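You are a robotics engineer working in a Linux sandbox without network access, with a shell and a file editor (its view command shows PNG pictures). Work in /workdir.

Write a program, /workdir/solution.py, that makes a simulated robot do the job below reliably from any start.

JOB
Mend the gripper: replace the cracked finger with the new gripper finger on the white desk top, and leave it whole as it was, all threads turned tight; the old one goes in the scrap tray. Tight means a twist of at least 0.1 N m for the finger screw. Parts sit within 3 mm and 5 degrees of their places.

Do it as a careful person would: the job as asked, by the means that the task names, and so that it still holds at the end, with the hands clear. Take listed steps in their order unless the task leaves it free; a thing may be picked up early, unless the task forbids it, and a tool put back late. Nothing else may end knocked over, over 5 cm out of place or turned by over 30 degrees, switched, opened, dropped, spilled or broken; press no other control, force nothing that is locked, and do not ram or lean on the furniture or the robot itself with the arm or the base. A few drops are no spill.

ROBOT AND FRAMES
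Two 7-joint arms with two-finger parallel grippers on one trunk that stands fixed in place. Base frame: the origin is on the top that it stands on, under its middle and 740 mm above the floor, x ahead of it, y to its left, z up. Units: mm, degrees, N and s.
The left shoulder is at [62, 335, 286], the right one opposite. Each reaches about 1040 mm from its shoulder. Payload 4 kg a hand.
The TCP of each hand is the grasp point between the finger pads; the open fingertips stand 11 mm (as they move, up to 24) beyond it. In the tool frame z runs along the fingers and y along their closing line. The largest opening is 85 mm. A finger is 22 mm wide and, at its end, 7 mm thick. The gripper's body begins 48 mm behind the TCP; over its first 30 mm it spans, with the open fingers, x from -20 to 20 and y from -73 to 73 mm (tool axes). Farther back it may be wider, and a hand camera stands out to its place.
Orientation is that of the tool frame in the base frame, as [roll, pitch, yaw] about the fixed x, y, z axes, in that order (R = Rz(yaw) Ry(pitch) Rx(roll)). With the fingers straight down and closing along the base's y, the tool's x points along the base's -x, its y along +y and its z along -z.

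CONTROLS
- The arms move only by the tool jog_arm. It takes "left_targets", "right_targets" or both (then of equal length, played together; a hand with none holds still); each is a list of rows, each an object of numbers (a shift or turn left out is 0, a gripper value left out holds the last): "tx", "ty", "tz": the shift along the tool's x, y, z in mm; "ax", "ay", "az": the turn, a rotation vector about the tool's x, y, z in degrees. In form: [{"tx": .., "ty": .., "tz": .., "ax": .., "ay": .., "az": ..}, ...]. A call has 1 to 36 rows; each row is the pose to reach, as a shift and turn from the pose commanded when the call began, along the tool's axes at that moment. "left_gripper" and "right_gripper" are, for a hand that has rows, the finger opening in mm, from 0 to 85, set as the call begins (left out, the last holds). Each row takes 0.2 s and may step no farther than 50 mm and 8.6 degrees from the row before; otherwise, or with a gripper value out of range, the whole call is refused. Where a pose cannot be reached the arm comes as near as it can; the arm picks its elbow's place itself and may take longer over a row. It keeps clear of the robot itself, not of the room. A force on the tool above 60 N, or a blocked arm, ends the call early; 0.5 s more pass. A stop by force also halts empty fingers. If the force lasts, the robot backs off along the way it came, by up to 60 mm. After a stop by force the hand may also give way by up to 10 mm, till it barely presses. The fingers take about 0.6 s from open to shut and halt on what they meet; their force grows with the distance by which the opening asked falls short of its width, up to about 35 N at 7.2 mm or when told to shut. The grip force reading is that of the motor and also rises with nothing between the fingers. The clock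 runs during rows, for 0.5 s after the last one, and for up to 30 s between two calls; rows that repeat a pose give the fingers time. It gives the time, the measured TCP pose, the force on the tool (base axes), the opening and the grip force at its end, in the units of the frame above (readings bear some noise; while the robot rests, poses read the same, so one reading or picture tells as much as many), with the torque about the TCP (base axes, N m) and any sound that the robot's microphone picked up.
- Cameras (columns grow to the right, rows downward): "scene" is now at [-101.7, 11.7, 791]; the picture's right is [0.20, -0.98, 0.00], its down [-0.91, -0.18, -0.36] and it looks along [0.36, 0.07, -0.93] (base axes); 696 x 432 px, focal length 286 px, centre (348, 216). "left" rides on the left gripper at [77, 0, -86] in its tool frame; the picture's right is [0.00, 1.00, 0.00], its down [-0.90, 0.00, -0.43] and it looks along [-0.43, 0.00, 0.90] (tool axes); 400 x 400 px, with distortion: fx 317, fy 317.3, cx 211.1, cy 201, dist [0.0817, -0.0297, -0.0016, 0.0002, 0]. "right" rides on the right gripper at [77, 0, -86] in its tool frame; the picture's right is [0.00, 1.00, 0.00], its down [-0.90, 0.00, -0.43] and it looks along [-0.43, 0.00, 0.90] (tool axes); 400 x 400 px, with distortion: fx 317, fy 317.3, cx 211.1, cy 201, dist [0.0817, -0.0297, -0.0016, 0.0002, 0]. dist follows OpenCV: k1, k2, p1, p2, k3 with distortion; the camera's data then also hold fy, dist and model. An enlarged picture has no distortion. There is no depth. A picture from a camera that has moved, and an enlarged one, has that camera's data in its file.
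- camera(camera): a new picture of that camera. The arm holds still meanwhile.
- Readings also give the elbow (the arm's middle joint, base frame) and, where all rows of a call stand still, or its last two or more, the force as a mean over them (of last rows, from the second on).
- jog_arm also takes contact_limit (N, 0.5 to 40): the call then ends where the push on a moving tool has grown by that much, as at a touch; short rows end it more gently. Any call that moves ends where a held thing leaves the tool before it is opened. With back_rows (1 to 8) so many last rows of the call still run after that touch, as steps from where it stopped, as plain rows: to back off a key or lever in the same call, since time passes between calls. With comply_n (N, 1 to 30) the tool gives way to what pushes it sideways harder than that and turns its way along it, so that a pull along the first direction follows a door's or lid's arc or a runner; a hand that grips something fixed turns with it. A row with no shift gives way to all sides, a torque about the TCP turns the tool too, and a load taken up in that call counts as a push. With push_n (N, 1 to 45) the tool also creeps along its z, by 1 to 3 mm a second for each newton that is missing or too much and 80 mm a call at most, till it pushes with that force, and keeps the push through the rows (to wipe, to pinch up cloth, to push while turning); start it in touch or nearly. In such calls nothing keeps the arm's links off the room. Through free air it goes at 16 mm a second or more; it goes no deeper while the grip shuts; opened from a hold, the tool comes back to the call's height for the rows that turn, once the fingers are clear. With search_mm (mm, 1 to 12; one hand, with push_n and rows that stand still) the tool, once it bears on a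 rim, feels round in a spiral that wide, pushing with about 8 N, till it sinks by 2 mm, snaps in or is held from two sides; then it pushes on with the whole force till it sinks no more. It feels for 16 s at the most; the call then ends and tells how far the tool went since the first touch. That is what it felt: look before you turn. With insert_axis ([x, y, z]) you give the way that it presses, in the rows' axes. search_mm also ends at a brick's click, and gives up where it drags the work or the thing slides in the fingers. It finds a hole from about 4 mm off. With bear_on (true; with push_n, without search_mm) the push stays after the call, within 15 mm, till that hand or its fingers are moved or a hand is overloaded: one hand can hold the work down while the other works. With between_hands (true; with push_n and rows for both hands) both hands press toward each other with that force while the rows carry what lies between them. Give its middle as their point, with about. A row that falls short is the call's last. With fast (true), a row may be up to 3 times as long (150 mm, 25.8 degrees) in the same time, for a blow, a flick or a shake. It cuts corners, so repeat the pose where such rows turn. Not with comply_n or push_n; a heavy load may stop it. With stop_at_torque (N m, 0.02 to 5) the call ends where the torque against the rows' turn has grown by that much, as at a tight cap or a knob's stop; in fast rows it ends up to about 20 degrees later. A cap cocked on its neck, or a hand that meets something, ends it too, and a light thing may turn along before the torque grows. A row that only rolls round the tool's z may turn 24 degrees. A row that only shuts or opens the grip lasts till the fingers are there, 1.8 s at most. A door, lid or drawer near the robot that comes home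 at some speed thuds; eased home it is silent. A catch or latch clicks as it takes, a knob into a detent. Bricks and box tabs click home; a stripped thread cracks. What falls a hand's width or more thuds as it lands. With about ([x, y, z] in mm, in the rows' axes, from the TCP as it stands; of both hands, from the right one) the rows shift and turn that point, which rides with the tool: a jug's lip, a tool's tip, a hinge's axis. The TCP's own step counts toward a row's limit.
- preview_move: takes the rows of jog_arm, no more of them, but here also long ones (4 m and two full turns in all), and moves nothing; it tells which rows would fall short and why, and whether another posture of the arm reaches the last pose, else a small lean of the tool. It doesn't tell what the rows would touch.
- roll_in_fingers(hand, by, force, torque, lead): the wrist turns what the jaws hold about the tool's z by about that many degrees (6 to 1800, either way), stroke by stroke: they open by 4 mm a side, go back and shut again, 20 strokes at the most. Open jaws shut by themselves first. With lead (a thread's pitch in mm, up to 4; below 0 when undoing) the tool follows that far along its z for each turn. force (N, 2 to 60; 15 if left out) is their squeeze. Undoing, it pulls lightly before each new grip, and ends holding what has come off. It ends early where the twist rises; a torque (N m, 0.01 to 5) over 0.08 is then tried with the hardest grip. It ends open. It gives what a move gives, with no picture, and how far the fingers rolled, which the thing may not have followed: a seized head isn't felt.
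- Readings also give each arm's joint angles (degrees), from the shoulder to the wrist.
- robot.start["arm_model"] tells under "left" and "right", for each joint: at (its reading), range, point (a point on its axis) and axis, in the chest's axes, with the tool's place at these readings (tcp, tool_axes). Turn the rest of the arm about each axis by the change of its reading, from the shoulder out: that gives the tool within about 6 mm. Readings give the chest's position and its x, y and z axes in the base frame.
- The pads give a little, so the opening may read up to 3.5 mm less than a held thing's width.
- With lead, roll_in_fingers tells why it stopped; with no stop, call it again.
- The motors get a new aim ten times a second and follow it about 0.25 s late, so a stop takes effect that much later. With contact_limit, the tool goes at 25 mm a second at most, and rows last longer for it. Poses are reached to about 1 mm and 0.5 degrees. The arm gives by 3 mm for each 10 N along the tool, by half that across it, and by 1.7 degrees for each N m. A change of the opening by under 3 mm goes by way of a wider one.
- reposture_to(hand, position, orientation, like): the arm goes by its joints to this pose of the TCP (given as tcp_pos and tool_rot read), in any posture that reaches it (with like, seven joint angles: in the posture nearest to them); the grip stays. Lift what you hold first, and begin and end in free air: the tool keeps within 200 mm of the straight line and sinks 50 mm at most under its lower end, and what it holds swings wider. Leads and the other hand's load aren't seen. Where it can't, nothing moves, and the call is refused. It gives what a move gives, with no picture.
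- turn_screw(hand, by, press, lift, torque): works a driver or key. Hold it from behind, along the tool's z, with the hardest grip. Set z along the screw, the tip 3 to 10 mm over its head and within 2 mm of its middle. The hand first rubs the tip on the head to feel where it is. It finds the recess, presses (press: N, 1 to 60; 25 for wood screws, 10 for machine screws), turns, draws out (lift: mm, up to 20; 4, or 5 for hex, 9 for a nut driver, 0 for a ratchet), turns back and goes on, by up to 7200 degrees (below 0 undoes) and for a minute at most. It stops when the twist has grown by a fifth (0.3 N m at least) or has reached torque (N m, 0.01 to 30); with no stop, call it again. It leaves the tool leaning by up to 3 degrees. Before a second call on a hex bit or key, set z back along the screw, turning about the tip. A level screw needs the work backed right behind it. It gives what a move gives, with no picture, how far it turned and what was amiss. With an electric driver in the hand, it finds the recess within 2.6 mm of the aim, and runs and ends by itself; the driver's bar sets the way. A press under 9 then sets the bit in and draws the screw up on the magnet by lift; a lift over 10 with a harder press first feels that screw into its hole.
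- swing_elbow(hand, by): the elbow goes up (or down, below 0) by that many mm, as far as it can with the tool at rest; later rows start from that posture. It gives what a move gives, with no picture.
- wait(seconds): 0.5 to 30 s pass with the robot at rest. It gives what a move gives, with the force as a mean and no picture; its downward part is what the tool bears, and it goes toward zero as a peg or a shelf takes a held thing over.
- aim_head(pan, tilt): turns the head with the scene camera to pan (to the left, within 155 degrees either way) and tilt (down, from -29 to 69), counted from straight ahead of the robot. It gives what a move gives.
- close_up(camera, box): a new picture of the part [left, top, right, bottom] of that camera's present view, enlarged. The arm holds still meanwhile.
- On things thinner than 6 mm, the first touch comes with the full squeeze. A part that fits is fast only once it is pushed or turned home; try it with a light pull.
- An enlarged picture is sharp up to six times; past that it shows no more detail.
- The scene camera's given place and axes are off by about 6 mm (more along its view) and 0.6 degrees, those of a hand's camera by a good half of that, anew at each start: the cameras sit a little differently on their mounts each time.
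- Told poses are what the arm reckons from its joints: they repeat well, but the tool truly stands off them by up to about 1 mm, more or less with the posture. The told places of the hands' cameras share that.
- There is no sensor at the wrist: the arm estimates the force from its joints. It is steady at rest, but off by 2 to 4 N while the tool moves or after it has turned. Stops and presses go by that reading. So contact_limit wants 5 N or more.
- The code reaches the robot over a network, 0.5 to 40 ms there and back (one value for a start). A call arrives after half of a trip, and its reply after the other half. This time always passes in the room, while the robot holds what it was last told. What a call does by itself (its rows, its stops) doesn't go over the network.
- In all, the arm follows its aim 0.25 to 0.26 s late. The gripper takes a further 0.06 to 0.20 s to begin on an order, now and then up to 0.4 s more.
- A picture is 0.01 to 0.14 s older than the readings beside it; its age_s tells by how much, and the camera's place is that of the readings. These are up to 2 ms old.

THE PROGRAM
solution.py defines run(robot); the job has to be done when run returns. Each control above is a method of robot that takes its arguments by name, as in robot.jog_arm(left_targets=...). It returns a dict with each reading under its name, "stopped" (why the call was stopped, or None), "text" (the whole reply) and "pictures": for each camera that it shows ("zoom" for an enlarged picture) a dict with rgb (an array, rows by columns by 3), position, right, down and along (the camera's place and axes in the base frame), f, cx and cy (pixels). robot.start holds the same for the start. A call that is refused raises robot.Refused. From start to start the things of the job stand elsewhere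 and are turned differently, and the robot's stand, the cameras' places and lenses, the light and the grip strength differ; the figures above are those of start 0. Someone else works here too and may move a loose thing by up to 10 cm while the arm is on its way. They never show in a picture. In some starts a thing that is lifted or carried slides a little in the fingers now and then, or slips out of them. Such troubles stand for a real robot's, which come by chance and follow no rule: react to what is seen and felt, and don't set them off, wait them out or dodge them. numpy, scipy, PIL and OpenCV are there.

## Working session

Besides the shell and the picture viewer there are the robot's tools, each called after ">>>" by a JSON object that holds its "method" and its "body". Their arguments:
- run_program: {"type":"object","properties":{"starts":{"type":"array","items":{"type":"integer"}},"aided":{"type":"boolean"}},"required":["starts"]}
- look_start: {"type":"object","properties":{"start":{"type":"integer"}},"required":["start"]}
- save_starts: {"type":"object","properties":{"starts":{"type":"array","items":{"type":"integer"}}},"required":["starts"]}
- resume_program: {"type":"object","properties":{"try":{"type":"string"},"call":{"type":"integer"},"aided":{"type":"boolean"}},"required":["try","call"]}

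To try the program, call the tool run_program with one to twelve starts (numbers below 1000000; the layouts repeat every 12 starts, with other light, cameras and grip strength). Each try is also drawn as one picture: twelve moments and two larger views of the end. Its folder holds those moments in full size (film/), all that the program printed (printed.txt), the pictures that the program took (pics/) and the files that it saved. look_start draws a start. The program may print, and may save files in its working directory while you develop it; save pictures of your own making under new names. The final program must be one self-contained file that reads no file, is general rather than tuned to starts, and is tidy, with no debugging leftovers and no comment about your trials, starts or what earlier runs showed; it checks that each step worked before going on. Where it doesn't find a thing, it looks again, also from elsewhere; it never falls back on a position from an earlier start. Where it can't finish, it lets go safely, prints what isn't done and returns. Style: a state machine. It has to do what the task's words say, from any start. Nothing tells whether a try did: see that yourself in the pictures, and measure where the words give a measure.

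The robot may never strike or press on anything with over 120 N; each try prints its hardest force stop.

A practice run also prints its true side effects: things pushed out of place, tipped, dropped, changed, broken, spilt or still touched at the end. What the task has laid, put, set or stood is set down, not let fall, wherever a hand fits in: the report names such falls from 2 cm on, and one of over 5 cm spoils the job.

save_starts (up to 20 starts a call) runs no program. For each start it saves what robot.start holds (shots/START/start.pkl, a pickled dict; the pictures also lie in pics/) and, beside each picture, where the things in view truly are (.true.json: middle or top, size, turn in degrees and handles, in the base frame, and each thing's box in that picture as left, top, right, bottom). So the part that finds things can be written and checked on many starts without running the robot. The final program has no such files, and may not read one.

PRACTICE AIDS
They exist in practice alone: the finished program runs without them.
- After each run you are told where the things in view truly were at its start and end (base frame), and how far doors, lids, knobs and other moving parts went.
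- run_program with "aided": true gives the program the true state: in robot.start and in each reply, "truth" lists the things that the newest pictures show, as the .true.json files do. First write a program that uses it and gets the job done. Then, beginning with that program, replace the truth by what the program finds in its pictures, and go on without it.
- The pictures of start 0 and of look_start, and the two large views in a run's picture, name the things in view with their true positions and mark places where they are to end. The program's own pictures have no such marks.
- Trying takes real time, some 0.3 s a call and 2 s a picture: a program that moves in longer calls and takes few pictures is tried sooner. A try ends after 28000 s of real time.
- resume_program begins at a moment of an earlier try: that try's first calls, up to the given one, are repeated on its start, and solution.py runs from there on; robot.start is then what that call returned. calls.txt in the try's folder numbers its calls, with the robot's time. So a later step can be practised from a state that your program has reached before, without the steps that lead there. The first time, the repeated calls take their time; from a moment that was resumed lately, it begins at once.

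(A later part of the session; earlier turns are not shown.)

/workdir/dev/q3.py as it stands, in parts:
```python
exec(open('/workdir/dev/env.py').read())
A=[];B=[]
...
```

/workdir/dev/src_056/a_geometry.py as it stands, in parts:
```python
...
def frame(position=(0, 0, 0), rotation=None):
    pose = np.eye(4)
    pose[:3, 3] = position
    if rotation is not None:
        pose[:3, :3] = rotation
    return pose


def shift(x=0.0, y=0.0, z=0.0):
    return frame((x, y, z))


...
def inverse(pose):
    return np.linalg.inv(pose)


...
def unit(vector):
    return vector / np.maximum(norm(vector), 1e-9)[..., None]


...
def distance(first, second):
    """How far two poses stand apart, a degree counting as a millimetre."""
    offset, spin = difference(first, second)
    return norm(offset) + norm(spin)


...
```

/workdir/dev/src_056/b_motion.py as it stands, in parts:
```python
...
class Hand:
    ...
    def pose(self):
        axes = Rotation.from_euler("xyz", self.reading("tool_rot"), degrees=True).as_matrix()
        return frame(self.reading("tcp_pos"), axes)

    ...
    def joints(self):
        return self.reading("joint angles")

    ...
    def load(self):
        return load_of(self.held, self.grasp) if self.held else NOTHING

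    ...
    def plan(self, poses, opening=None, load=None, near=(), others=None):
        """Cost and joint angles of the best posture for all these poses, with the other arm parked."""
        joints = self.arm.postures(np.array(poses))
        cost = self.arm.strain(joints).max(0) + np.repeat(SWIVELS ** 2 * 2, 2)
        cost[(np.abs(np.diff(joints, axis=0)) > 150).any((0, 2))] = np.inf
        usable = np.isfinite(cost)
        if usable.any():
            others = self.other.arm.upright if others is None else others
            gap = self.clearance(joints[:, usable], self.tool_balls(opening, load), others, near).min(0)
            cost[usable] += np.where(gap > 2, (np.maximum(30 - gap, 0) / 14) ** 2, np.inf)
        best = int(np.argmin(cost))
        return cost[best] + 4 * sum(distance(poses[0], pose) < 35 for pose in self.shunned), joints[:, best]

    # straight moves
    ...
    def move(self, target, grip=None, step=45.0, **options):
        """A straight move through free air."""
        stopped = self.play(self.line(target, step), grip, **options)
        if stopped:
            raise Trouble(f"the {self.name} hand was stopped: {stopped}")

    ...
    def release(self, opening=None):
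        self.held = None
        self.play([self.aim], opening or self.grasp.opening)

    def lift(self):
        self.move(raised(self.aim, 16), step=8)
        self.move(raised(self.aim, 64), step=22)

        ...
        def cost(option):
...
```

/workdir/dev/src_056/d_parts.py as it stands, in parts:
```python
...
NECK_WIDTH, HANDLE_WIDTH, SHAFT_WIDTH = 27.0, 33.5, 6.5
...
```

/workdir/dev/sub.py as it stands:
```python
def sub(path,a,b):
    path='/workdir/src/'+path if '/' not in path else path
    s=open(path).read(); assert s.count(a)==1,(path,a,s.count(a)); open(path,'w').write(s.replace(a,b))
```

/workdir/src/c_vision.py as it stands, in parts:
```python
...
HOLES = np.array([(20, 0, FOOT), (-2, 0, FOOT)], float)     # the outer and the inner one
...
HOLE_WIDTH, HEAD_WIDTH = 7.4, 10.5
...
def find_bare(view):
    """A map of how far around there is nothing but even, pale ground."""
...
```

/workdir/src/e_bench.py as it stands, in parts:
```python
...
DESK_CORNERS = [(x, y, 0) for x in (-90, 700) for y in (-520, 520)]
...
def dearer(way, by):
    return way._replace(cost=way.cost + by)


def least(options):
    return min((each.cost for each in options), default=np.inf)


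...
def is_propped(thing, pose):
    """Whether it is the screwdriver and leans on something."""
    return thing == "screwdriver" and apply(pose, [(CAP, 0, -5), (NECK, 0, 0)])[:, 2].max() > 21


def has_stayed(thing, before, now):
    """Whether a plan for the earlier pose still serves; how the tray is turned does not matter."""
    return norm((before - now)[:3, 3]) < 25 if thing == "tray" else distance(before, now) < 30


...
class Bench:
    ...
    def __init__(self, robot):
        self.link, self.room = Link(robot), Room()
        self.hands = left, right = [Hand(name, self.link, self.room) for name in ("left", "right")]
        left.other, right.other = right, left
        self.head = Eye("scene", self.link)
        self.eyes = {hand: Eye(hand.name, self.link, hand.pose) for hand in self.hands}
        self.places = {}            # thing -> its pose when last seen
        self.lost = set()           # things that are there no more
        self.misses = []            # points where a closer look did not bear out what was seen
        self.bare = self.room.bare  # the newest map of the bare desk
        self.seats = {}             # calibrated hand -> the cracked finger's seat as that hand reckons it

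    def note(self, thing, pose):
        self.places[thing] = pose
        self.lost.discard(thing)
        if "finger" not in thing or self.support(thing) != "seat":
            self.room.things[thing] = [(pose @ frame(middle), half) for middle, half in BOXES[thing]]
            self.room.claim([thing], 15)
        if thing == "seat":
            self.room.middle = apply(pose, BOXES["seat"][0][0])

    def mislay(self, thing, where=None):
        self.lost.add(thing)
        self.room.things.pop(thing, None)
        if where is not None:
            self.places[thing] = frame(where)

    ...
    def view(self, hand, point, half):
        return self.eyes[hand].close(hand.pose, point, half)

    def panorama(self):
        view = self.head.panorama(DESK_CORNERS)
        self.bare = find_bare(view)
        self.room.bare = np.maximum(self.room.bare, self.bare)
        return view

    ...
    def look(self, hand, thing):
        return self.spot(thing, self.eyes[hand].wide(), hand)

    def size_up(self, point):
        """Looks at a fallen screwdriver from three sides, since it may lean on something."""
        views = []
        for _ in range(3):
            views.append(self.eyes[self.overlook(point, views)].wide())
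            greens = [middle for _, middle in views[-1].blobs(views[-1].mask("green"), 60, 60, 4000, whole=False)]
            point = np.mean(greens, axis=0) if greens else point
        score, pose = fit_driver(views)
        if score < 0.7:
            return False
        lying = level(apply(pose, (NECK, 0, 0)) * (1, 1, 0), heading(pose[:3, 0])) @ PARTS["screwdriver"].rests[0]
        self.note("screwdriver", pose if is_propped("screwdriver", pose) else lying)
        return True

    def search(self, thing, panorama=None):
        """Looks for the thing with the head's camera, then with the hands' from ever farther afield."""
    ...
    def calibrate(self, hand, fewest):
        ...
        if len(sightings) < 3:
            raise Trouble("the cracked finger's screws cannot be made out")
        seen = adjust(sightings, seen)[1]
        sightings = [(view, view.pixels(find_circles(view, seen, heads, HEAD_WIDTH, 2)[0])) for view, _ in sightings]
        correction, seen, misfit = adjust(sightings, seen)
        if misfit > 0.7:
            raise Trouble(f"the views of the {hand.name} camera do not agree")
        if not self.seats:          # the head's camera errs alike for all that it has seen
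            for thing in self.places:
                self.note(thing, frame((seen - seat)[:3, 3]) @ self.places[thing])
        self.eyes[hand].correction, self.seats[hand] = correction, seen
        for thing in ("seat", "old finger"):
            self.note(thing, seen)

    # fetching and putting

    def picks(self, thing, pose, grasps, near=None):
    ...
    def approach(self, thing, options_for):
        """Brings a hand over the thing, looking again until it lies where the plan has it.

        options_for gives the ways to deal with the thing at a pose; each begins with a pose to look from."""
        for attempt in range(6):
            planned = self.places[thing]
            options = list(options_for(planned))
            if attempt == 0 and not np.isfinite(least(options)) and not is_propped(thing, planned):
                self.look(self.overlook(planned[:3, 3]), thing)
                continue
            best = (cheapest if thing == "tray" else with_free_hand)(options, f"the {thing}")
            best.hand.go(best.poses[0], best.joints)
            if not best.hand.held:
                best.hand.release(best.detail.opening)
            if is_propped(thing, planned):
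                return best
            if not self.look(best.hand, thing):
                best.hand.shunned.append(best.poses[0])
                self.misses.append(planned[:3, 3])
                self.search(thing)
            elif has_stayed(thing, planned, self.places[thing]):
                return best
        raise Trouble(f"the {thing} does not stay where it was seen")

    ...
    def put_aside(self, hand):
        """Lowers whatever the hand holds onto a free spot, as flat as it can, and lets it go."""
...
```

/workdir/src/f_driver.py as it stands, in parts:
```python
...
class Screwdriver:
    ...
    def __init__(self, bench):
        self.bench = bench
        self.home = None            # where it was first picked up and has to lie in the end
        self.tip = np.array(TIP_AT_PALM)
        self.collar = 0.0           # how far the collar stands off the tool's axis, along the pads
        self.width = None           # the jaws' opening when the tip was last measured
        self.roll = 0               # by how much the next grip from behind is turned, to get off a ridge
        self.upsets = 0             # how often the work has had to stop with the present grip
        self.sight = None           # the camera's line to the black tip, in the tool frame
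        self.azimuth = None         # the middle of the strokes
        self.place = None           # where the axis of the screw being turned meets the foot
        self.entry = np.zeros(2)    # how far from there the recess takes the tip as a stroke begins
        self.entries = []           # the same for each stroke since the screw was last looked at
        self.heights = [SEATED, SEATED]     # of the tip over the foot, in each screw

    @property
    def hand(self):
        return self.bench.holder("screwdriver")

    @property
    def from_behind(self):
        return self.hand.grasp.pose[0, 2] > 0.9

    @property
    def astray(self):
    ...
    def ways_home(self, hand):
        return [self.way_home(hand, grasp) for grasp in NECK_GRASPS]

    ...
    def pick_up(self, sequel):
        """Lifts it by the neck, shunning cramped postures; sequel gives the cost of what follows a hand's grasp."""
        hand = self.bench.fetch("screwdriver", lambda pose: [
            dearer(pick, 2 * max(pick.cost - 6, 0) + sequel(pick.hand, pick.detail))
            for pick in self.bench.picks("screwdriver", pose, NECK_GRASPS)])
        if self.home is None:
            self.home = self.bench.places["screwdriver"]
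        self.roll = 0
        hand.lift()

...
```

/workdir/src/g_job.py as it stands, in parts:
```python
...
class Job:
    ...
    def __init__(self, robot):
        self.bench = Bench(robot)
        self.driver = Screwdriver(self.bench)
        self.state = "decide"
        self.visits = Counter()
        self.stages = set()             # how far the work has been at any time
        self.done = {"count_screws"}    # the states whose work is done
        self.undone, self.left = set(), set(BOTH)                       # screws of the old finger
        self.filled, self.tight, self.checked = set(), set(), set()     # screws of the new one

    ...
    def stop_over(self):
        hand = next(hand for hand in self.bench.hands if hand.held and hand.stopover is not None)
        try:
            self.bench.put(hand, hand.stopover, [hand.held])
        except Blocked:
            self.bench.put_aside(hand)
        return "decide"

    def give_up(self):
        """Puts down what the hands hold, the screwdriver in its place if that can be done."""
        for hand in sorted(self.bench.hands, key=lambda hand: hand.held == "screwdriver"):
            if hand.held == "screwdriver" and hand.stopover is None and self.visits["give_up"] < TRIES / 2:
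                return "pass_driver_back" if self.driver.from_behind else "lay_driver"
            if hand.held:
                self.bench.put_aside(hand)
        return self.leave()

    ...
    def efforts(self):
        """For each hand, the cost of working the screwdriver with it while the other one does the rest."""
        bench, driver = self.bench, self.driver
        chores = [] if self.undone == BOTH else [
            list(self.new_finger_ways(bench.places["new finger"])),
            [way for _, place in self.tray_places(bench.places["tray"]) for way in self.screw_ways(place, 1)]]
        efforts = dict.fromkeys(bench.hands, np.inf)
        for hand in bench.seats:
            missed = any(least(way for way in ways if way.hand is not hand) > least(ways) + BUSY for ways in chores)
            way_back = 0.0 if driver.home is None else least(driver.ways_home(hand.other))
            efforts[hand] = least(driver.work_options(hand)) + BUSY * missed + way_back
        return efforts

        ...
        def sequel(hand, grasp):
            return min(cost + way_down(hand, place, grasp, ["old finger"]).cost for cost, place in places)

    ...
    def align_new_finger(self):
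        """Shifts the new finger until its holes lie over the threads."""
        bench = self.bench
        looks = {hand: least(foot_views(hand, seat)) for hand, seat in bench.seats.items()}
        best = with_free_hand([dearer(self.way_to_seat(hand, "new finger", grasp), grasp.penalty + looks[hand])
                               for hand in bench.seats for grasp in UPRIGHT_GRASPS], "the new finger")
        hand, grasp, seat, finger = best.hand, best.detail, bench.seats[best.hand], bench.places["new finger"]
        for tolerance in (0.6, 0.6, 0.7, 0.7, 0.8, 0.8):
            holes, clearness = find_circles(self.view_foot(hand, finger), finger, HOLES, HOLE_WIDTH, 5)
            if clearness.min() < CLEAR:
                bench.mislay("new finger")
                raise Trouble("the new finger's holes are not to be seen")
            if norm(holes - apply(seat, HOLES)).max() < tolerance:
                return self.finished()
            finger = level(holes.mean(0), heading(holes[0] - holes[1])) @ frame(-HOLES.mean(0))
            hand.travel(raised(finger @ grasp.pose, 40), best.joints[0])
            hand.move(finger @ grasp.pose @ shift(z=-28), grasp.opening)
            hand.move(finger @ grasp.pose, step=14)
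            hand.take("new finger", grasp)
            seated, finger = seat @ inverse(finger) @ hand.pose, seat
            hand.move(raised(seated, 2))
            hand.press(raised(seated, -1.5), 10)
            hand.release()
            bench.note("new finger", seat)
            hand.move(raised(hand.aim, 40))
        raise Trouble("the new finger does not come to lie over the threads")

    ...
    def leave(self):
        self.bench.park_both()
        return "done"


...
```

```bash
cd /workdir; cp -r src dev/src_058; cat > /tmp/fix3.py <<'E'
import sys; sys.path.insert(0,'/workdir/dev')
from sub import sub
# shunning counts for either end of a way
sub('b_motion.py','''        return cost[best] + 4 * sum(distance(poses[0], pose) < 35 for pose in self.shunned), joints[:, best]
''','''        failures = sum(min(distance(poses[0], pose), distance(poses[-1], pose)) < 35 for pose in self.shunned)
        return cost[best] + 4 * failures, joints[:, best]
''')
# things known from several views
sub('e_bench.py','''        self.misses = []            # points''','''        self.measured = set()       # things placed by several views; one look that misses them is let pass
        self.misses = []            # points''')
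sub('e_bench.py','''        self.places[thing] = pose
        self.lost.discard(thing)
''','''        self.places[thing] = pose
        self.lost.discard(thing)
        self.measured.discard(thing)
''')
sub('e_bench.py','''pose if is_propped("screwdriver", pose) else lying)
''','''pose if is_propped("screwdriver", pose) else lying)
        self.measured.add("screwdriver")
''')
sub('e_bench.py','''            self.note(thing, seen)

''','''            self.note(thing, seen)
        self.measured.add("old finger")

''')
sub('e_bench.py','''            if not self.look(best.hand, thing):
                best.hand.shunned.append(best.poses[0])
                self.misses.append(planned[:3, 3])
                self.search(thing)
            elif has_stayed(thing, planned, self.places[thing]):
                return best
''','''            if self.look(best.hand, thing):
                if has_stayed(thing, planned, self.places[thing]):
                    return best
            elif thing in self.measured:
                self.measured.remove(thing)
                return best
            else:
                best.hand.shunned.append(best.poses[0])
                self.misses.append(planned[:3, 3])
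                self.search(thing)
''')
# the head's camera is corrected too
sub('e_bench.py','''        view = self.head.panorama(DESK_CORNERS)
        self.bare = find_bare(view)
''','''        view = self.head.panorama(DESK_CORNERS)
        self.head.mount, self.bare = view.told, find_bare(view)
''')
sub('e_bench.py','''            for thing in self.places:
                self.note(thing, frame((seen - seat)[:3, 3]) @ self.places[thing])
''','''            error = frame((seen - seat)[:3, 3])
            self.head.correction = inverse(self.head.mount) @ error @ self.head.mount
            for thing in self.places:
                self.note(thing, error @ self.places[thing])
''')
sub('g_job.py','finger, HOLES, HOLE_WIDTH, 5)','finger, HOLES, HOLE_WIDTH, 13)')
# cramped ways
sub('e_bench.py','''def least(options):''','''def warily(cost):
    """The cost of a way with what marks it as cramped counted threefold."""
    return cost + 2 * max(cost - 6, 0)


def least(options):''')
sub('f_driver.py','''            dearer(pick, 2 * max(pick.cost - 6, 0) + sequel(pick.hand, pick.detail))
''','''            pick._replace(cost=warily(pick.cost) + sequel(pick.hand, pick.detail))
''')
sub('g_job.py','else least(driver.ways_home(hand.other))','else warily(least(driver.ways_home(hand.other)))')
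# dragging
sub('f_driver.py','''        self.roll = 0
        hand.lift()
''','''        self.roll = 0
        if hand.grasp.width != SHAFT_WIDTH or not self.drag():
            hand.lift()

    def drag(self):
        """Pulls it forth by its shaft, from which it would swing if lifted; tells whether there was room for that."""
        hand = self.hand
        ahead = unit(self.bench.places["screwdriver"][:3, 0] * (1, 1, 0))
        for reach in (140, 100, 60):
            poses = [frame(ahead * by + (0, 0, 4)) @ hand.aim for by in range(20, reach + 1, 20)]
            if np.isfinite(hand.plan(poses, load=hand.load[-1:])[0]):
                hand.move(poses[-1], step=15)
                hand.release()
                self.bench.mislay("screwdriver", hand.pose[:3, 3])
                hand.move(hand.aim @ shift(z=-60))
                return True
        return False
''')
# a second round before giving up
sub('g_job.py','''        """Puts down what the hands hold, the screwdriver in its place if that can be done."""''',
'''        """Puts down what the hands hold, the screwdriver in its place if it can; the first time, it then begins anew."""''')
sub('g_job.py','''                self.bench.put_aside(hand)
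        return self.leave()
''','''                self.bench.put_aside(hand)
        if self.rounds == 0:
            return self.leave()
        self.rounds -= 1
        self.visits.clear()
        return "decide"
''')
sub('g_job.py','''        self.stages = set()             # how''','''        self.rounds = 1                 # how often it may yet begin anew with empty hands
        self.stages = set()             # how''')
E
python3 /tmp/fix3.py; awk 'length>120{print FILENAME": "FNR}' src/*.py; cat >> dev/snap.py <<'E'
_up=upgrade
def upgrade(job):
    _up(job); b=job.bench
    if not hasattr(b,'measured'): b.measured=set(); job.rounds=1
    if not hasattr(job.driver,'roll'): job.driver.roll=0
E
sed -n '/== fit_new_finger/,/== align/p' runs/058_start102/log.txt | head -1; ls runs/058_start98/ runs/058_start102 | grep snap | tr '\n' ' '
```

```text
src/g_job.py: 129
== fit_new_finger call 248 t 523 cpu 18
snap_0000_rise.pkl snap_0004_survey.pkl snap_0012_calibrate.pkl snap_0037_pick_driver.pkl snap_0049_pass_driver.pkl snap_0059_undo_screws.pkl snap_0214_take_old_finger.pkl snap_0228_scrap_old_finger.pkl snap_0238_take_new_finger.pkl snap_0248_fit_new_finger.pkl snap_0256_align_new_finger.pkl snap_0258_find_lost.pkl snap_0258_recover.pkl snap_0264_align_new_finger.pkl snap_0266_find_lost.pkl snap_0266_recover.pkl snap_0272_align_new_finger.pkl snap_0274_find_lost.pkl snap_0274_recover.pkl snap_0280_align_new_finger.pkl snap_0282_find_lost.pkl snap_0282_recover.pkl snap_0288_pass_driver_back.pkl snap_0297_lay_driver.pkl snap_0307_align_new_finger.pkl snap_0310_find_lost.pkl snap_0310_recover.pkl snap_0317_align_new_finger.pkl snap_0319_find_lost.pkl snap_0319_recover.pkl snap_0325_align_new_finger.pkl snap_0327_find_lost.pkl snap_0327_recover.pkl snap_0333_align_new_finger.pkl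 snap_0335_find_lost.pkl snap_0335_recover.pkl snap_0341_give_up.pkl snap_0000_rise.pkl snap_0004_survey.pkl snap_0014_calibrate.pkl snap_0043_pick_driver.pkl snap_0054_pass_driver.pkl snap_0064_undo_screws.pkl snap_0217_take_old_finger.pkl snap_0230_scrap_old_finger.pkl snap_0240_take_new_finger.pkl snap_0250_fit_new_finger.pkl snap_0258_align_new_finger.pkl snap_0260_take_screw.pkl snap_0273_set_screw.pkl snap_0282_count_screws.pkl snap_0284_take_screw.pkl snap_0296_set_screw.pkl snap_0305_count_screws.pkl snap_0307_tighten_screws.pkl snap_0309_recover.pkl snap_0310_find_lost.pkl snap_0322_pick_driver.pkl snap_0377_recover.pkl snap_0378_find_lost.pkl snap_0391_pick_driver.pkl snap_0403_recover.pkl snap_0404_find_lost.pkl snap_0417_pick_driver.pkl snap_0429_recover.pkl snap_0430_find_lost.pkl snap_0443_pick_driver.pkl snap_0453_recover.pkl snap_0454_find_lost.pkl snap_0466_pick_driver.pkl snap_0476_recover.pkl snap_0479_find_lost.pkl snap_0491_pick_driver.pkl snap_0501_recover.pkl snap_0504_find_lost.pkl snap_0516_pick_driver.pkl snap_0525_recover.pkl snap_0526_find_lost.pkl snap_0539_pick_driver.pkl snap_0600_give_up.pkl snap_0600_recover.pkl 
```

```bash
cd /workdir; python3 - <<'E'
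import sys; sys.path.insert(0,'/workdir/dev')
from sub import sub
sub('g_job.py','''        """Puts down what the hands hold, the screwdriver in its place if it can; the first time, it then begins anew."""''',
'''        """Puts down what the hands hold, the screwdriver in its place if it can. Once, it then begins anew."""''')
E
echo "STOP_AT=('tighten_screws',)" > /tmp/stop.py; dev/mkdev.sh runs/058_start98/snap_0310_find_lost.pkl /tmp/stop.py
```

```text
(no output)
```

>>> {"method": "resume_program", "body": {"try": "058_start98", "call": 310, "aided": true}}

```text
start 98: the program ran to its end; ended at 926 s after 208 calls; force stops 0; side effects: none; picture: runs/059_start98/film.png
truly, at the start (base frame, mm): gripper finger middle [116.0, -109.0, 35.0], turned -176.0 degrees; gripper finger middle [190.0, -171.0, 109.0], turned 90.0 degrees; cracked finger middle [190.0, -269.0, 109.0], turned -90.0 degrees; scrap tray top [246.0, 14.0, 4.0], turned -85.0 degrees; leaflet middle [485.0, -238.0, 133.0], turned -83.0 degrees; safety goggles middle [530.0, -660.0, 37.0], turned -105.0 degrees; scrap tray middle [246.0, 14.0, 14.0], turned -85.0 degrees; cross screwdriver middle [189.0, -438.0, 15.0], turned -2.0 degrees
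truly, at the end (base frame, mm): gripper finger middle [190.0, -269.0, 109.0], turned -90.0 degrees; gripper finger middle [190.0, -171.0, 109.0], turned 90.0 degrees; finger screw middle [190.0, -267.0, 82.0], turned -2.0 degrees; finger screw middle [190.0, -289.0, 82.0], turned 10.0 degrees; cracked finger middle [246.0, 14.0, 39.0], turned -150.0 degrees; scrap tray top [246.0, 14.0, 4.0], turned -85.0 degrees; cross screwdriver middle [106.0, -441.0, 12.0], turned -97.0 degrees
FIT 0.97 [  97.47 -262.14   22.77] [ 0.19 -0.98 -0.11]
== pick_driver call 322 t 611 cpu 3
GOT screwdriver right DRIVER_GRASPS[272] op 5.5 at [  97.4 -261.7   17.7] yaw -78.9 tilt 3 stopover [ 320.  -190.1   17.7] yaw -90.0 tilt 3
pick_driver: the screwdriver has slipped out of the fingers
FIT 0.96 [ 100.21 -264.88   23.05] [ 0.13 -0.99 -0.11]
== pick_driver call 347 t 650 cpu 9
GOT screwdriver left DRIVER_GRASPS[292] op 5.9 at [ 100.7 -261.5   17.7] yaw -82.9 tilt 3 stopover [ 320.  -110.1   17.7] yaw -90.0 tilt 3
pick_driver: the screwdriver has slipped out of the fingers
FIT 0.94 [  99.33 -266.8    21.77] [ 0.1  -0.99 -0.11]
== pick_driver call 376 t 698 cpu 14
pick_driver: the left hand fell short of its aim
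== pick_driver call 394 t 744 cpu 26
GOT screwdriver right DRIVER_GRASPS[273] op 5.9 at [ 102.2 -262.3   17.7] yaw -85.9 tilt 3 stopover [ 320.  -190.1   17.7] yaw -90.0 tilt 3
FIT 0.75 [ 114.36 -326.07   20.06] [-0.02 -0.99 -0.1 ]
== pick_driver call 422 t 801 cpu 31
GOT screwdriver right DRIVER_GRASPS[60] op 24.4 at [ 104.4 -321.5   17.7] yaw -85.1 tilt 3 stopover False
pick_driver: the screwdriver has slipped out of the fingers
FIT 0.89 [ 116.17 -340.2    22.89] [-0.07 -0.99 -0.11]
== pick_driver call 447 t 845 cpu 34
pick_driver: the left hand fell short of its aim
== pick_driver call 455 t 862 cpu 35
pick_driver: the left hand fell short of its aim
== pick_driver call 462 t 869 cpu 35
pick_driver: the left hand fell short of its aim
== give_up call 468 t 875 cpu 36
== pick_driver call 468 t 875 cpu 36
pick_driver: the left hand fell short of its aim
== pick_driver call 474 t 880 cpu 36
pick_driver: the left hand fell short of its aim
== pick_driver call 480 t 886 cpu 37
pick_driver: the left hand fell short of its aim
== pick_driver call 486 t 892 cpu 37
pick_driver: the left hand fell short of its aim
== pick_driver call 492 t 899 cpu 38
pick_driver: the left hand fell short of its aim
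== pick_driver call 498 t 904 cpu 38
pick_driver: the left hand fell short of its aim
== pick_driver call 504 t 910 cpu 39
pick_driver: the left hand fell short of its aim
== pick_driver call 510 t 916 cpu 39
pick_driver: the left hand fell short of its aim
== give_up call 516 t 921 cpu 40
Not done: tighten both screws; check that both screws are tight; check the work; put the screwdriver back.
end call 518 t 926.3
```

```bash
cd /workdir; sed -n '/== pick_driver call 322/,/== pick_driver call 347/p;/== pick_driver call 394/,/== pick_driver call 462/p' runs/059_start98/log.txt | grep -v close_up | cut -c1-175 | head -100
```

```text
== pick_driver call 322 t 611 cpu 3
  323 repos t 622.1 r [169.5, -466.3, 133.0] [163.1, 33.0, -87.6] F [2.2, 1.8, -0.9] op 20.0 0.0 q [-55, 29, 0, 121, -2, 66, -26] like [-55, 29, 0, 121, -2, 66, -26]  
  324 jog_a t 623.4 r [169.6, -466.3, 132.9] [163.1, 33.0, -87.6] F [2.2, 1.7, -1.4] op 16.1 0.0 q [-55, 29, 0, 121, -2, 66, -26]   
CAND screwdriver [(0.8, '[  98.5 -254.7   17.7] yaw -80.4 tilt 3')]
CAND screwdriver [(0.8, '[  98.4 -254.8   17.7] yaw -80.4 tilt 3')]
  327 jog_a t 624.4 r [150.9, -434.8, 85.0] [163.0, 33.2, -87.6] F [0.5, 1.0, -1.0] op 16.1 0.0 q [-54, 34, 0, 130, -3, 53, -25]   
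CAND screwdriver [(0.63, '[ 105.7 -254.2   17.7] yaw -84.9 tilt 3')]
  329 jog_a t 625.1 r [138.9, -416.1, 53.6] [163.0, 33.2, -87.7] F [1.6, 1.9, 0.0] op 16.1 0.0 q [-55, 39, -1, 134, -3, 44, -26]   
  330 jog_a t 627.3 r [129.0, -399.9, 29.0] [163.0, 33.1, -87.6] F [-1.7, -0.5, 0.2] op 16.1 0.0 q [-55, 44, -1, 138, -3, 35, -25]   
  331 jog_a t 628.2 r [129.1, -400.0, 29.0] [163.0, 33.1, -87.6] F [-1.7, -0.4, 0.2] op 5.5 19.5 q [-55, 44, -1, 138, -3, 35, -25]   
GOT screwdriver right DRIVER_GRASPS[272] op 5.5 at [  97.4 -261.7   17.7] yaw -78.9 tilt 3 stopover [ 320.  -190.1   17.7] yaw -90.0 tilt 3
  332 jog_a t 629.1 r [129.0, -400.0, 44.2] [163.2, 32.8, -87.6] F [-1.2, -1.0, -3.4] op 5.5 19.6 q [-55, 40, -1, 138, -3, 38, -25]   
  333 jog_a t 630.2 r [128.8, -399.8, 77.7] [163.3, 33.0, -87.6] F [-2.6, -0.1, -0.4] op 0.0 16.8 q [-55, 34, 0, 138, -3, 45, -25]  STOP stopped in row 3 (right hand): the hel
pick_driver: the screwdriver has slipped out of the fingers
== recover call 333 t 630 cpu 7
  334 jog_a t 631.3 r [128.9, -399.9, 77.7] [163.3, 33.0, -87.6] F [-2.3, 0.7, -1.1] op 20.0 0.0 q [-55, 33, 0, 138, -3, 45, -25]   
== find_lost call 334 t 631 cpu 7
  335 repos t 634.3 r [170.8, -509.7, 342.3] [179.9, 9.2, -64.9] F [-1.3, -0.9, -1.9] op 20.0 0.1 q [-59, -7, 1, 107, -1, 89, -5] like [-59, -7, 0, 107, -1, 89, -6]  
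  336 repos t 635.7 r [184.9, -546.2, 430.3] [179.9, -0.1, -59.8] F [-1.6, -0.3, -2.1] op 20.0 0.1 q [-57, -9, 2, 92, 0, 97, 0] like [-60, -8, 0, 92, 0, 97, 0]  
CAND screwdriver [(0.56, '[ 134.3 -363.8   17.7] yaw 109.4 tilt 3')]
  342 repos t 638.9 r [189.4, -363.8, 360.1] [180.0, 0.1, -45.1] F [0.5, -0.9, 0.0] op 20.0 0.1 q [-15, -25, 0, 115, 0, 91, -30] like [-15, -25, 0, 115, 0, 91, -30]  
  344 repos t 645.7 r [219.8, -321.0, 360.3] [180.0, 0.0, 89.8] F [-2.5, -0.9, -1.9] op 20.0 0.0 q [6, -22, 2, 113, 1, 89, 86] like [3, -22, 0, 113, 0, 89, 87]  
  346 repos t 649.9 r [117.6, -186.1, 360.1] [179.9, 0.0, 89.8] F [-0.4, -0.6, -1.0] op 20.0 0.0 q [70, -22, 1, 113, 0, 89, 21] like [68, -22, 0, 113, 0, 89, 22]  
FIT 0.96 [ 100.21 -264.88   23.05] [ 0.13 -0.99 -0.11]
== pick_driver call 347 t 650 cpu 9
== pick_driver call 394 t 744 cpu 26
  395 repos t 749.3 l [443.0, -69.7, 444.7] [172.9, -5.4, -47.9] F [1.5, -0.3, -0.6] op 16.1 0.0 q [42, 34, 1, 35, -8, 107, 4] like [42, 34, 0, 34, -8, 107, 3]  
  396 repos t 752.1 l [377.6, 291.0, 429.7] [179.7, 0.0, -6.9] F [1.2, 0.2, 0.3] op 16.1 0.0 q [9, 1, 3, 83, 0, 96, 0] like [7, 1, 0, 83, 0, 96, 0]  
  397 repos t 760.2 r [134.0, -479.7, 132.4] [-163.4, -33.2, 78.4] F [-1.1, -2.9, -3.3] op 16.5 0.1 q [-84, 30, -20, 122, 4, 66, 143] like [-83, 29, -20, 123, 4, 66, 143]  
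  398 jog_a t 760.9 r [134.1, -479.7, 132.5] [-163.4, -33.2, 78.4] F [-1.2, -2.9, -3.3] op 16.5 0.1 q [-84, 30, -20, 122, 4, 66, 143]   
CAND screwdriver [(0.89, '[ 102.2 -262.3   17.7] yaw -85.9 tilt 3')]
  400 jog_a t 761.9 r [134.1, -441.4, 84.9] [-163.2, -33.0, 85.6] F [-2.3, -3.4, -0.9] op 16.5 0.2 q [-77, 36, -21, 130, 8, 53, 140]   
CAND screwdriver [(0.65, '[ 100.6 -261.8   17.7] yaw -84.9 tilt 3')]
  402 jog_a t 762.7 r [124.6, -421.0, 53.8] [-163.3, -33.0, 85.5] F [-1.7, -0.8, -3.0] op 16.5 0.1 q [-76, 41, -19, 135, 10, 43, 138]   
  403 jog_a t 765.0 r [116.9, -403.9, 28.8] [-163.3, -33.0, 85.5] F [1.5, -0.8, 1.7] op 16.5 0.1 q [-74, 45, -17, 139, 13, 35, 136]   
  404 jog_a t 766.1 r [116.8, -403.9, 28.8] [-163.3, -33.0, 85.7] F [1.0, -1.0, 1.1] op 5.9 19.8 q [-74, 45, -17, 138, 13, 35, 136]   
GOT screwdriver right DRIVER_GRASPS[273] op 5.9 at [ 102.2 -262.3   17.7] yaw -85.9 tilt 3 stopover [ 320.  -190.1   17.7] yaw -90.0 tilt 3
  405 jog_a t 767.6 r [120.7, -463.8, 32.5] [-163.3, -33.0, 85.5] F [-1.4, -0.8, 0.7] op 5.5 19.6 q [-78, 45, -17, 128, 14, 46, 140]   
  406 jog_a t 768.5 r [120.9, -464.0, 32.6] [-163.3, -32.9, 85.5] F [-2.1, -0.7, 1.1] op 16.1 0.1 q [-78, 45, -17, 128, 14, 46, 140]   
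  407 jog_a t 769.5 r [136.3, -495.6, 80.7] [-163.5, -32.8, 85.6] F [0.0, -0.1, 0.0] op 16.1 0.0 q [-80, 39, -20, 121, 10, 59, 142]   
== find_lost call 407 t 770 cpu 29
  408 repos t 775.8 r [172.9, -534.5, 341.5] [-176.2, 9.2, -23.8] F [1.2, -0.9, 3.1] op 16.1 0.1 q [-61, -3, -2, 104, 2, 89, 34] like [-58, -3, 0, 104, 2, 89, 34]  
  409 repos t 778.2 r [185.1, -546.7, 430.7] [-179.9, -0.1, -60.1] F [-0.2, -0.5, 2.0] op 16.1 0.1 q [-59, -9, 1, 92, 0, 97, 0] like [-60, -8, 0, 92, 0, 97, 0]  
CAND screwdriver []
CAND screwdriver []
CAND screwdriver [(0.78, '[ 105.5 -321.4   17.7] yaw -86.1 tilt 3')]
  417 repos t 780.7 r [111.9, -410.9, 359.6] [180.0, -0.3, -45.2] F [1.7, -1.3, 2.2] op 16.1 0.1 q [-55, -31, 1, 117, 0, 94, 11] like [-58, -31, 0, 117, 0, 94, 13]  
  419 repos t 787.3 r [117.6, -381.0, 359.4] [-180.0, 0.0, 89.8] F [-0.1, -1.4, 2.9] op 16.1 0.0 q [-31, -34, 3, 118, 2, 96, 124] like [-29, -34, 4, 118, 2, 97, 122]  
  421 repos t 800.8 r [44.4, -438.5, 359.7] [180.0, 0.1, 135.1] F [-6.6, 0.3, -1.4] op 16.1 0.0 q [-98, -29, 0, 116, 0, 93, -126] like [-98, -29, 0, 116, 0, 93, -127]  
FIT 0.75 [ 114.36 -326.07   20.06] [-0.02 -0.99 -0.1 ]
== pick_driver call 422 t 801 cpu 31
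  423 repos t 808.8 r [110.3, -498.0, 135.5] [179.9, 33.9, -91.4] F [0.2, -0.5, 2.3] op 16.1 0.1 q [-82, 26, 0, 124, -6, 64, -5] like [-82, 26, 0, 123, -6, 64, -5]  
  424 jog_a t 809.9 r [110.3, -497.9, 135.4] [179.9, 33.9, -91.4] F [0.3, -0.7, 2.0] op 46.0 0.1 q [-82, 26, 0, 124, -6, 64, -5]   
CAND screwdriver [(1.0, '[ 104.4 -321.5   17.7] yaw -85.1 tilt 3')]
  426 jog_a t 810.9 r [116.7, -459.4, 84.8] [179.8, 34.2, -85.2] F [2.3, -1.1, 2.7] op 46.0 0.1 q [-78, 32, -1, 132, -5, 50, -4]   
CAND screwdriver [(0.8, '[ 103.3 -321.4   17.7] yaw -84.3 tilt 3')]
  428 jog_a t 811.8 r [114.5, -438.8, 54.6] [179.9, 34.1, -85.2] F [0.4, -0.9, 3.2] op 46.0 0.0 q [-78, 37, -2, 136, -6, 41, -3]   
  429 jog_a t 813.9 r [113.4, -420.4, 27.6] [179.9, 34.1, -85.3] F [-1.1, -3.4, 1.3] op 46.0 0.0 q [-78, 42, -2, 140, -7, 32, -2]   
  430 jog_a t 815.5 r [112.5, -421.4, 27.6] [179.9, 34.1, -85.3] F [-0.7, -2.0, 0.6] op 24.4 20.4 q [-78, 42, -2, 140, -7, 32, -2]   
GOT screwdriver right DRIVER_GRASPS[60] op 24.4 at [ 104.4 -321.5   17.7] yaw -85.1 tilt 3 stopover False
  431 jog_a t 816.6 r [113.0, -420.7, 43.1] [179.9, 33.9, -85.3] F [-0.3, -3.4, -4.4] op 24.4 20.6 q [-77, 39, -2, 140, -7, 35, -3]   
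  432 jog_a t 817.9 r [112.4, -419.4, 98.0] [-179.8, 33.8, -85.2] F [1.4, 1.4, -0.9] op 0.0 12.6 q [-77, 27, -1, 139, -6, 48, -4]  STOP stopped in row 3 (right hand): the held
pick_driver: the screwdriver has slipped out of the fingers
== recover call 432 t 818 cpu 32
  433 jog_a t 818.8 r [112.4, -419.4, 98.0] [-179.8, 33.8, -85.2] F [1.3, 1.7, -1.3] op 20.0 0.0 q [-77, 27, -1, 139, -6, 48, -4]   
== find_lost call 433 t 819 cpu 32
  434 repos t 822.2 r [185.0, -546.4, 430.6] [-179.9, 0.0, -59.8] F [1.4, 0.4, -2.6] op 20.0 0.0 q [-59, -8, 1, 92, 0, 97, 0] like [-60, -8, 0, 92, 0, 97, 0]  
CAND screwdriver []
CAND screwdriver []
CAND screwdriver [(0.76, '[ 112.9 -334.9   17.7] yaw -92.3 tilt 3'), (0.76, '[ 110.4 -435.6   18. ] yaw 88.2 tilt 3')]
  442 repos t 824.6 r [109.2, -424.3, 359.6] [-179.8, 0.0, -45.0] F [0.6, 0.5, -1.4] op 20.0 0.1 q [-60, -30, 1, 116, 0, 93, 16] like [-63, -29, 0, 116, 0, 93, 18]  
  444 repos t 832.5 r [117.8, -395.1, 360.0] [-180.0, -0.1, -179.8] F [-5.9, -1.4, -4.5] op 20.0 0.0 q [-62, -33, -4, 117, -2, 96, -122] like [-62, -33, -4, 117, -2, 95, -122]
  446 repos t 845.1 r [209.4, -390.9, 360.1] [-179.8, 0.1, 89.8] F [-1.7, 1.4, -1.8] op 20.0 0.0 q [-19, -21, 2, 113, 1, 89, 110] like [-22, -21, 0, 113, 0, 89, 112]  
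FIT 0.89 [ 116.17 -340.2    22.89] [-0.07 -0.99 -0.11]
== pick_driver call 447 t 845 cpu 34
  448 repos t 852.7 r [285.3, -459.8, 430.1] [-179.8, 0.1, -30.1] F [0.2, 0.7, 0.6] op 20.0 0.0 q [-30, -7, 0, 90, 0, 97, 0] like [-30, -7, 0, 90, 0, 97, 0]  
  449 repos t 855.2 l [429.8, 11.4, 459.1] [172.6, -4.8, -50.4] F [0.8, 0.6, -0.7] op 16.1 0.0 q [34, 24, -2, 48, -8, 105, 12] like [35, 24, 0, 48, -9, 105, 13]  
  450 repos t 857.7 l [145.9, -401.4, 153.5] [165.7, -11.5, -90.2] F [2.0, -0.2, -1.2] op 16.1 0.0 q [76, 64, -3, 30, -14, 78, 17] like [76, 64, 0, 31, -17, 78, 18]  
  451 jog_a t 858.8 l [146.4, -401.3, 153.3] [165.7, -11.5, -90.2] F [0.5, -0.6, -1.8] op 46.0 0.0 q [76, 64, -3, 30, -14, 78, 17]   
CAND screwdriver [(1.0, '[ 116.5 -338.7   17.7] yaw -94.0 tilt 3'), (0.7, '[ 112.8 -437.3   18. ] yaw 89.1 tilt 3')]
  453 jog_a t 859.6 l [141.2, -405.6, 134.0] [165.7, -11.7, -90.2] F [0.4, 1.2, -0.4] op 46.0 0.1 q [76, 65, -3, 32, -14, 76, 17]   ["left hand out of reach, approached as far
pick_driver: the left hand fell short of its aim
== recover call 453 t 860 cpu 35
  454 jog_a t 860.5 l [150.0, -398.4, 165.6] [165.7, -11.6, -90.2] F [0.2, 1.1, -0.7] op 46.0 0.1 q [75, 63, -4, 30, -14, 79, 17]   
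  455 jog_a t 861.8 l [150.1, -398.2, 214.9] [165.7, -11.5, -90.2] F [-0.6, 1.1, -0.6] op 46.0 0.0 q [75, 64, -3, 20, -14, 89, 14]   
== pick_driver call 455 t 862 cpu 35
  456 repos t 864.3 r [184.9, -546.3, 429.9] [-180.0, -0.3, -60.2] F [1.8, 0.0, -1.5] op 20.0 0.0 q [-58, -9, 2, 92, 0, 97, 0] like [-60, -8, 0, 92, 0, 97, 0]  
  457 repos t 865.6 l [146.5, -400.1, 153.0] [165.6, -11.5, -90.2] F [1.5, -0.8, -1.0] op 46.0 0.2 q [76, 64, -1, 31, -16, 78, 18] like [76, 63, 0, 31, -17, 78, 18]  
  458 jog_a t 866.3 l [146.8, -400.0, 153.0] [165.7, -11.5, -90.2] F [1.6, -1.3, -1.5] op 46.0 0.0 q [76, 64, -1, 31, -16, 78, 18]   
CAND screwdriver [(1.0, '[ 115.7 -338.7   17.7] yaw -93.4 tilt 3'), (0.7, '[ 112.3 -437.5   18. ] yaw 88.8 tilt 3')]
  460 jog_a t 867.3 l [142.3, -403.5, 134.9] [165.7, -11.4, -90.2] F [1.2, -0.3, -0.1] op 46.0 0.0 q [76, 65, -1, 32, -16, 76, 18]   ["left hand out of reach, approached as fa
pick_driver: the left hand fell short of its aim
== recover call 460 t 867 cpu 35
  461 jog_a t 868.2 l [151.3, -396.6, 169.2] [165.7, -11.5, -90.2] F [0.9, 0.7, -1.4] op 46.0 0.0 q [75, 63, -2, 30, -16, 80, 17]   
  462 jog_a t 869.3 l [151.4, -396.0, 218.1] [165.8, -11.4, -90.2] F [0.6, -1.0, -1.7] op 46.0 0.0 q [76, 63, -2, 20, -15, 89, 15]   
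== pick_driver call 462 t 869 cpu 35
```

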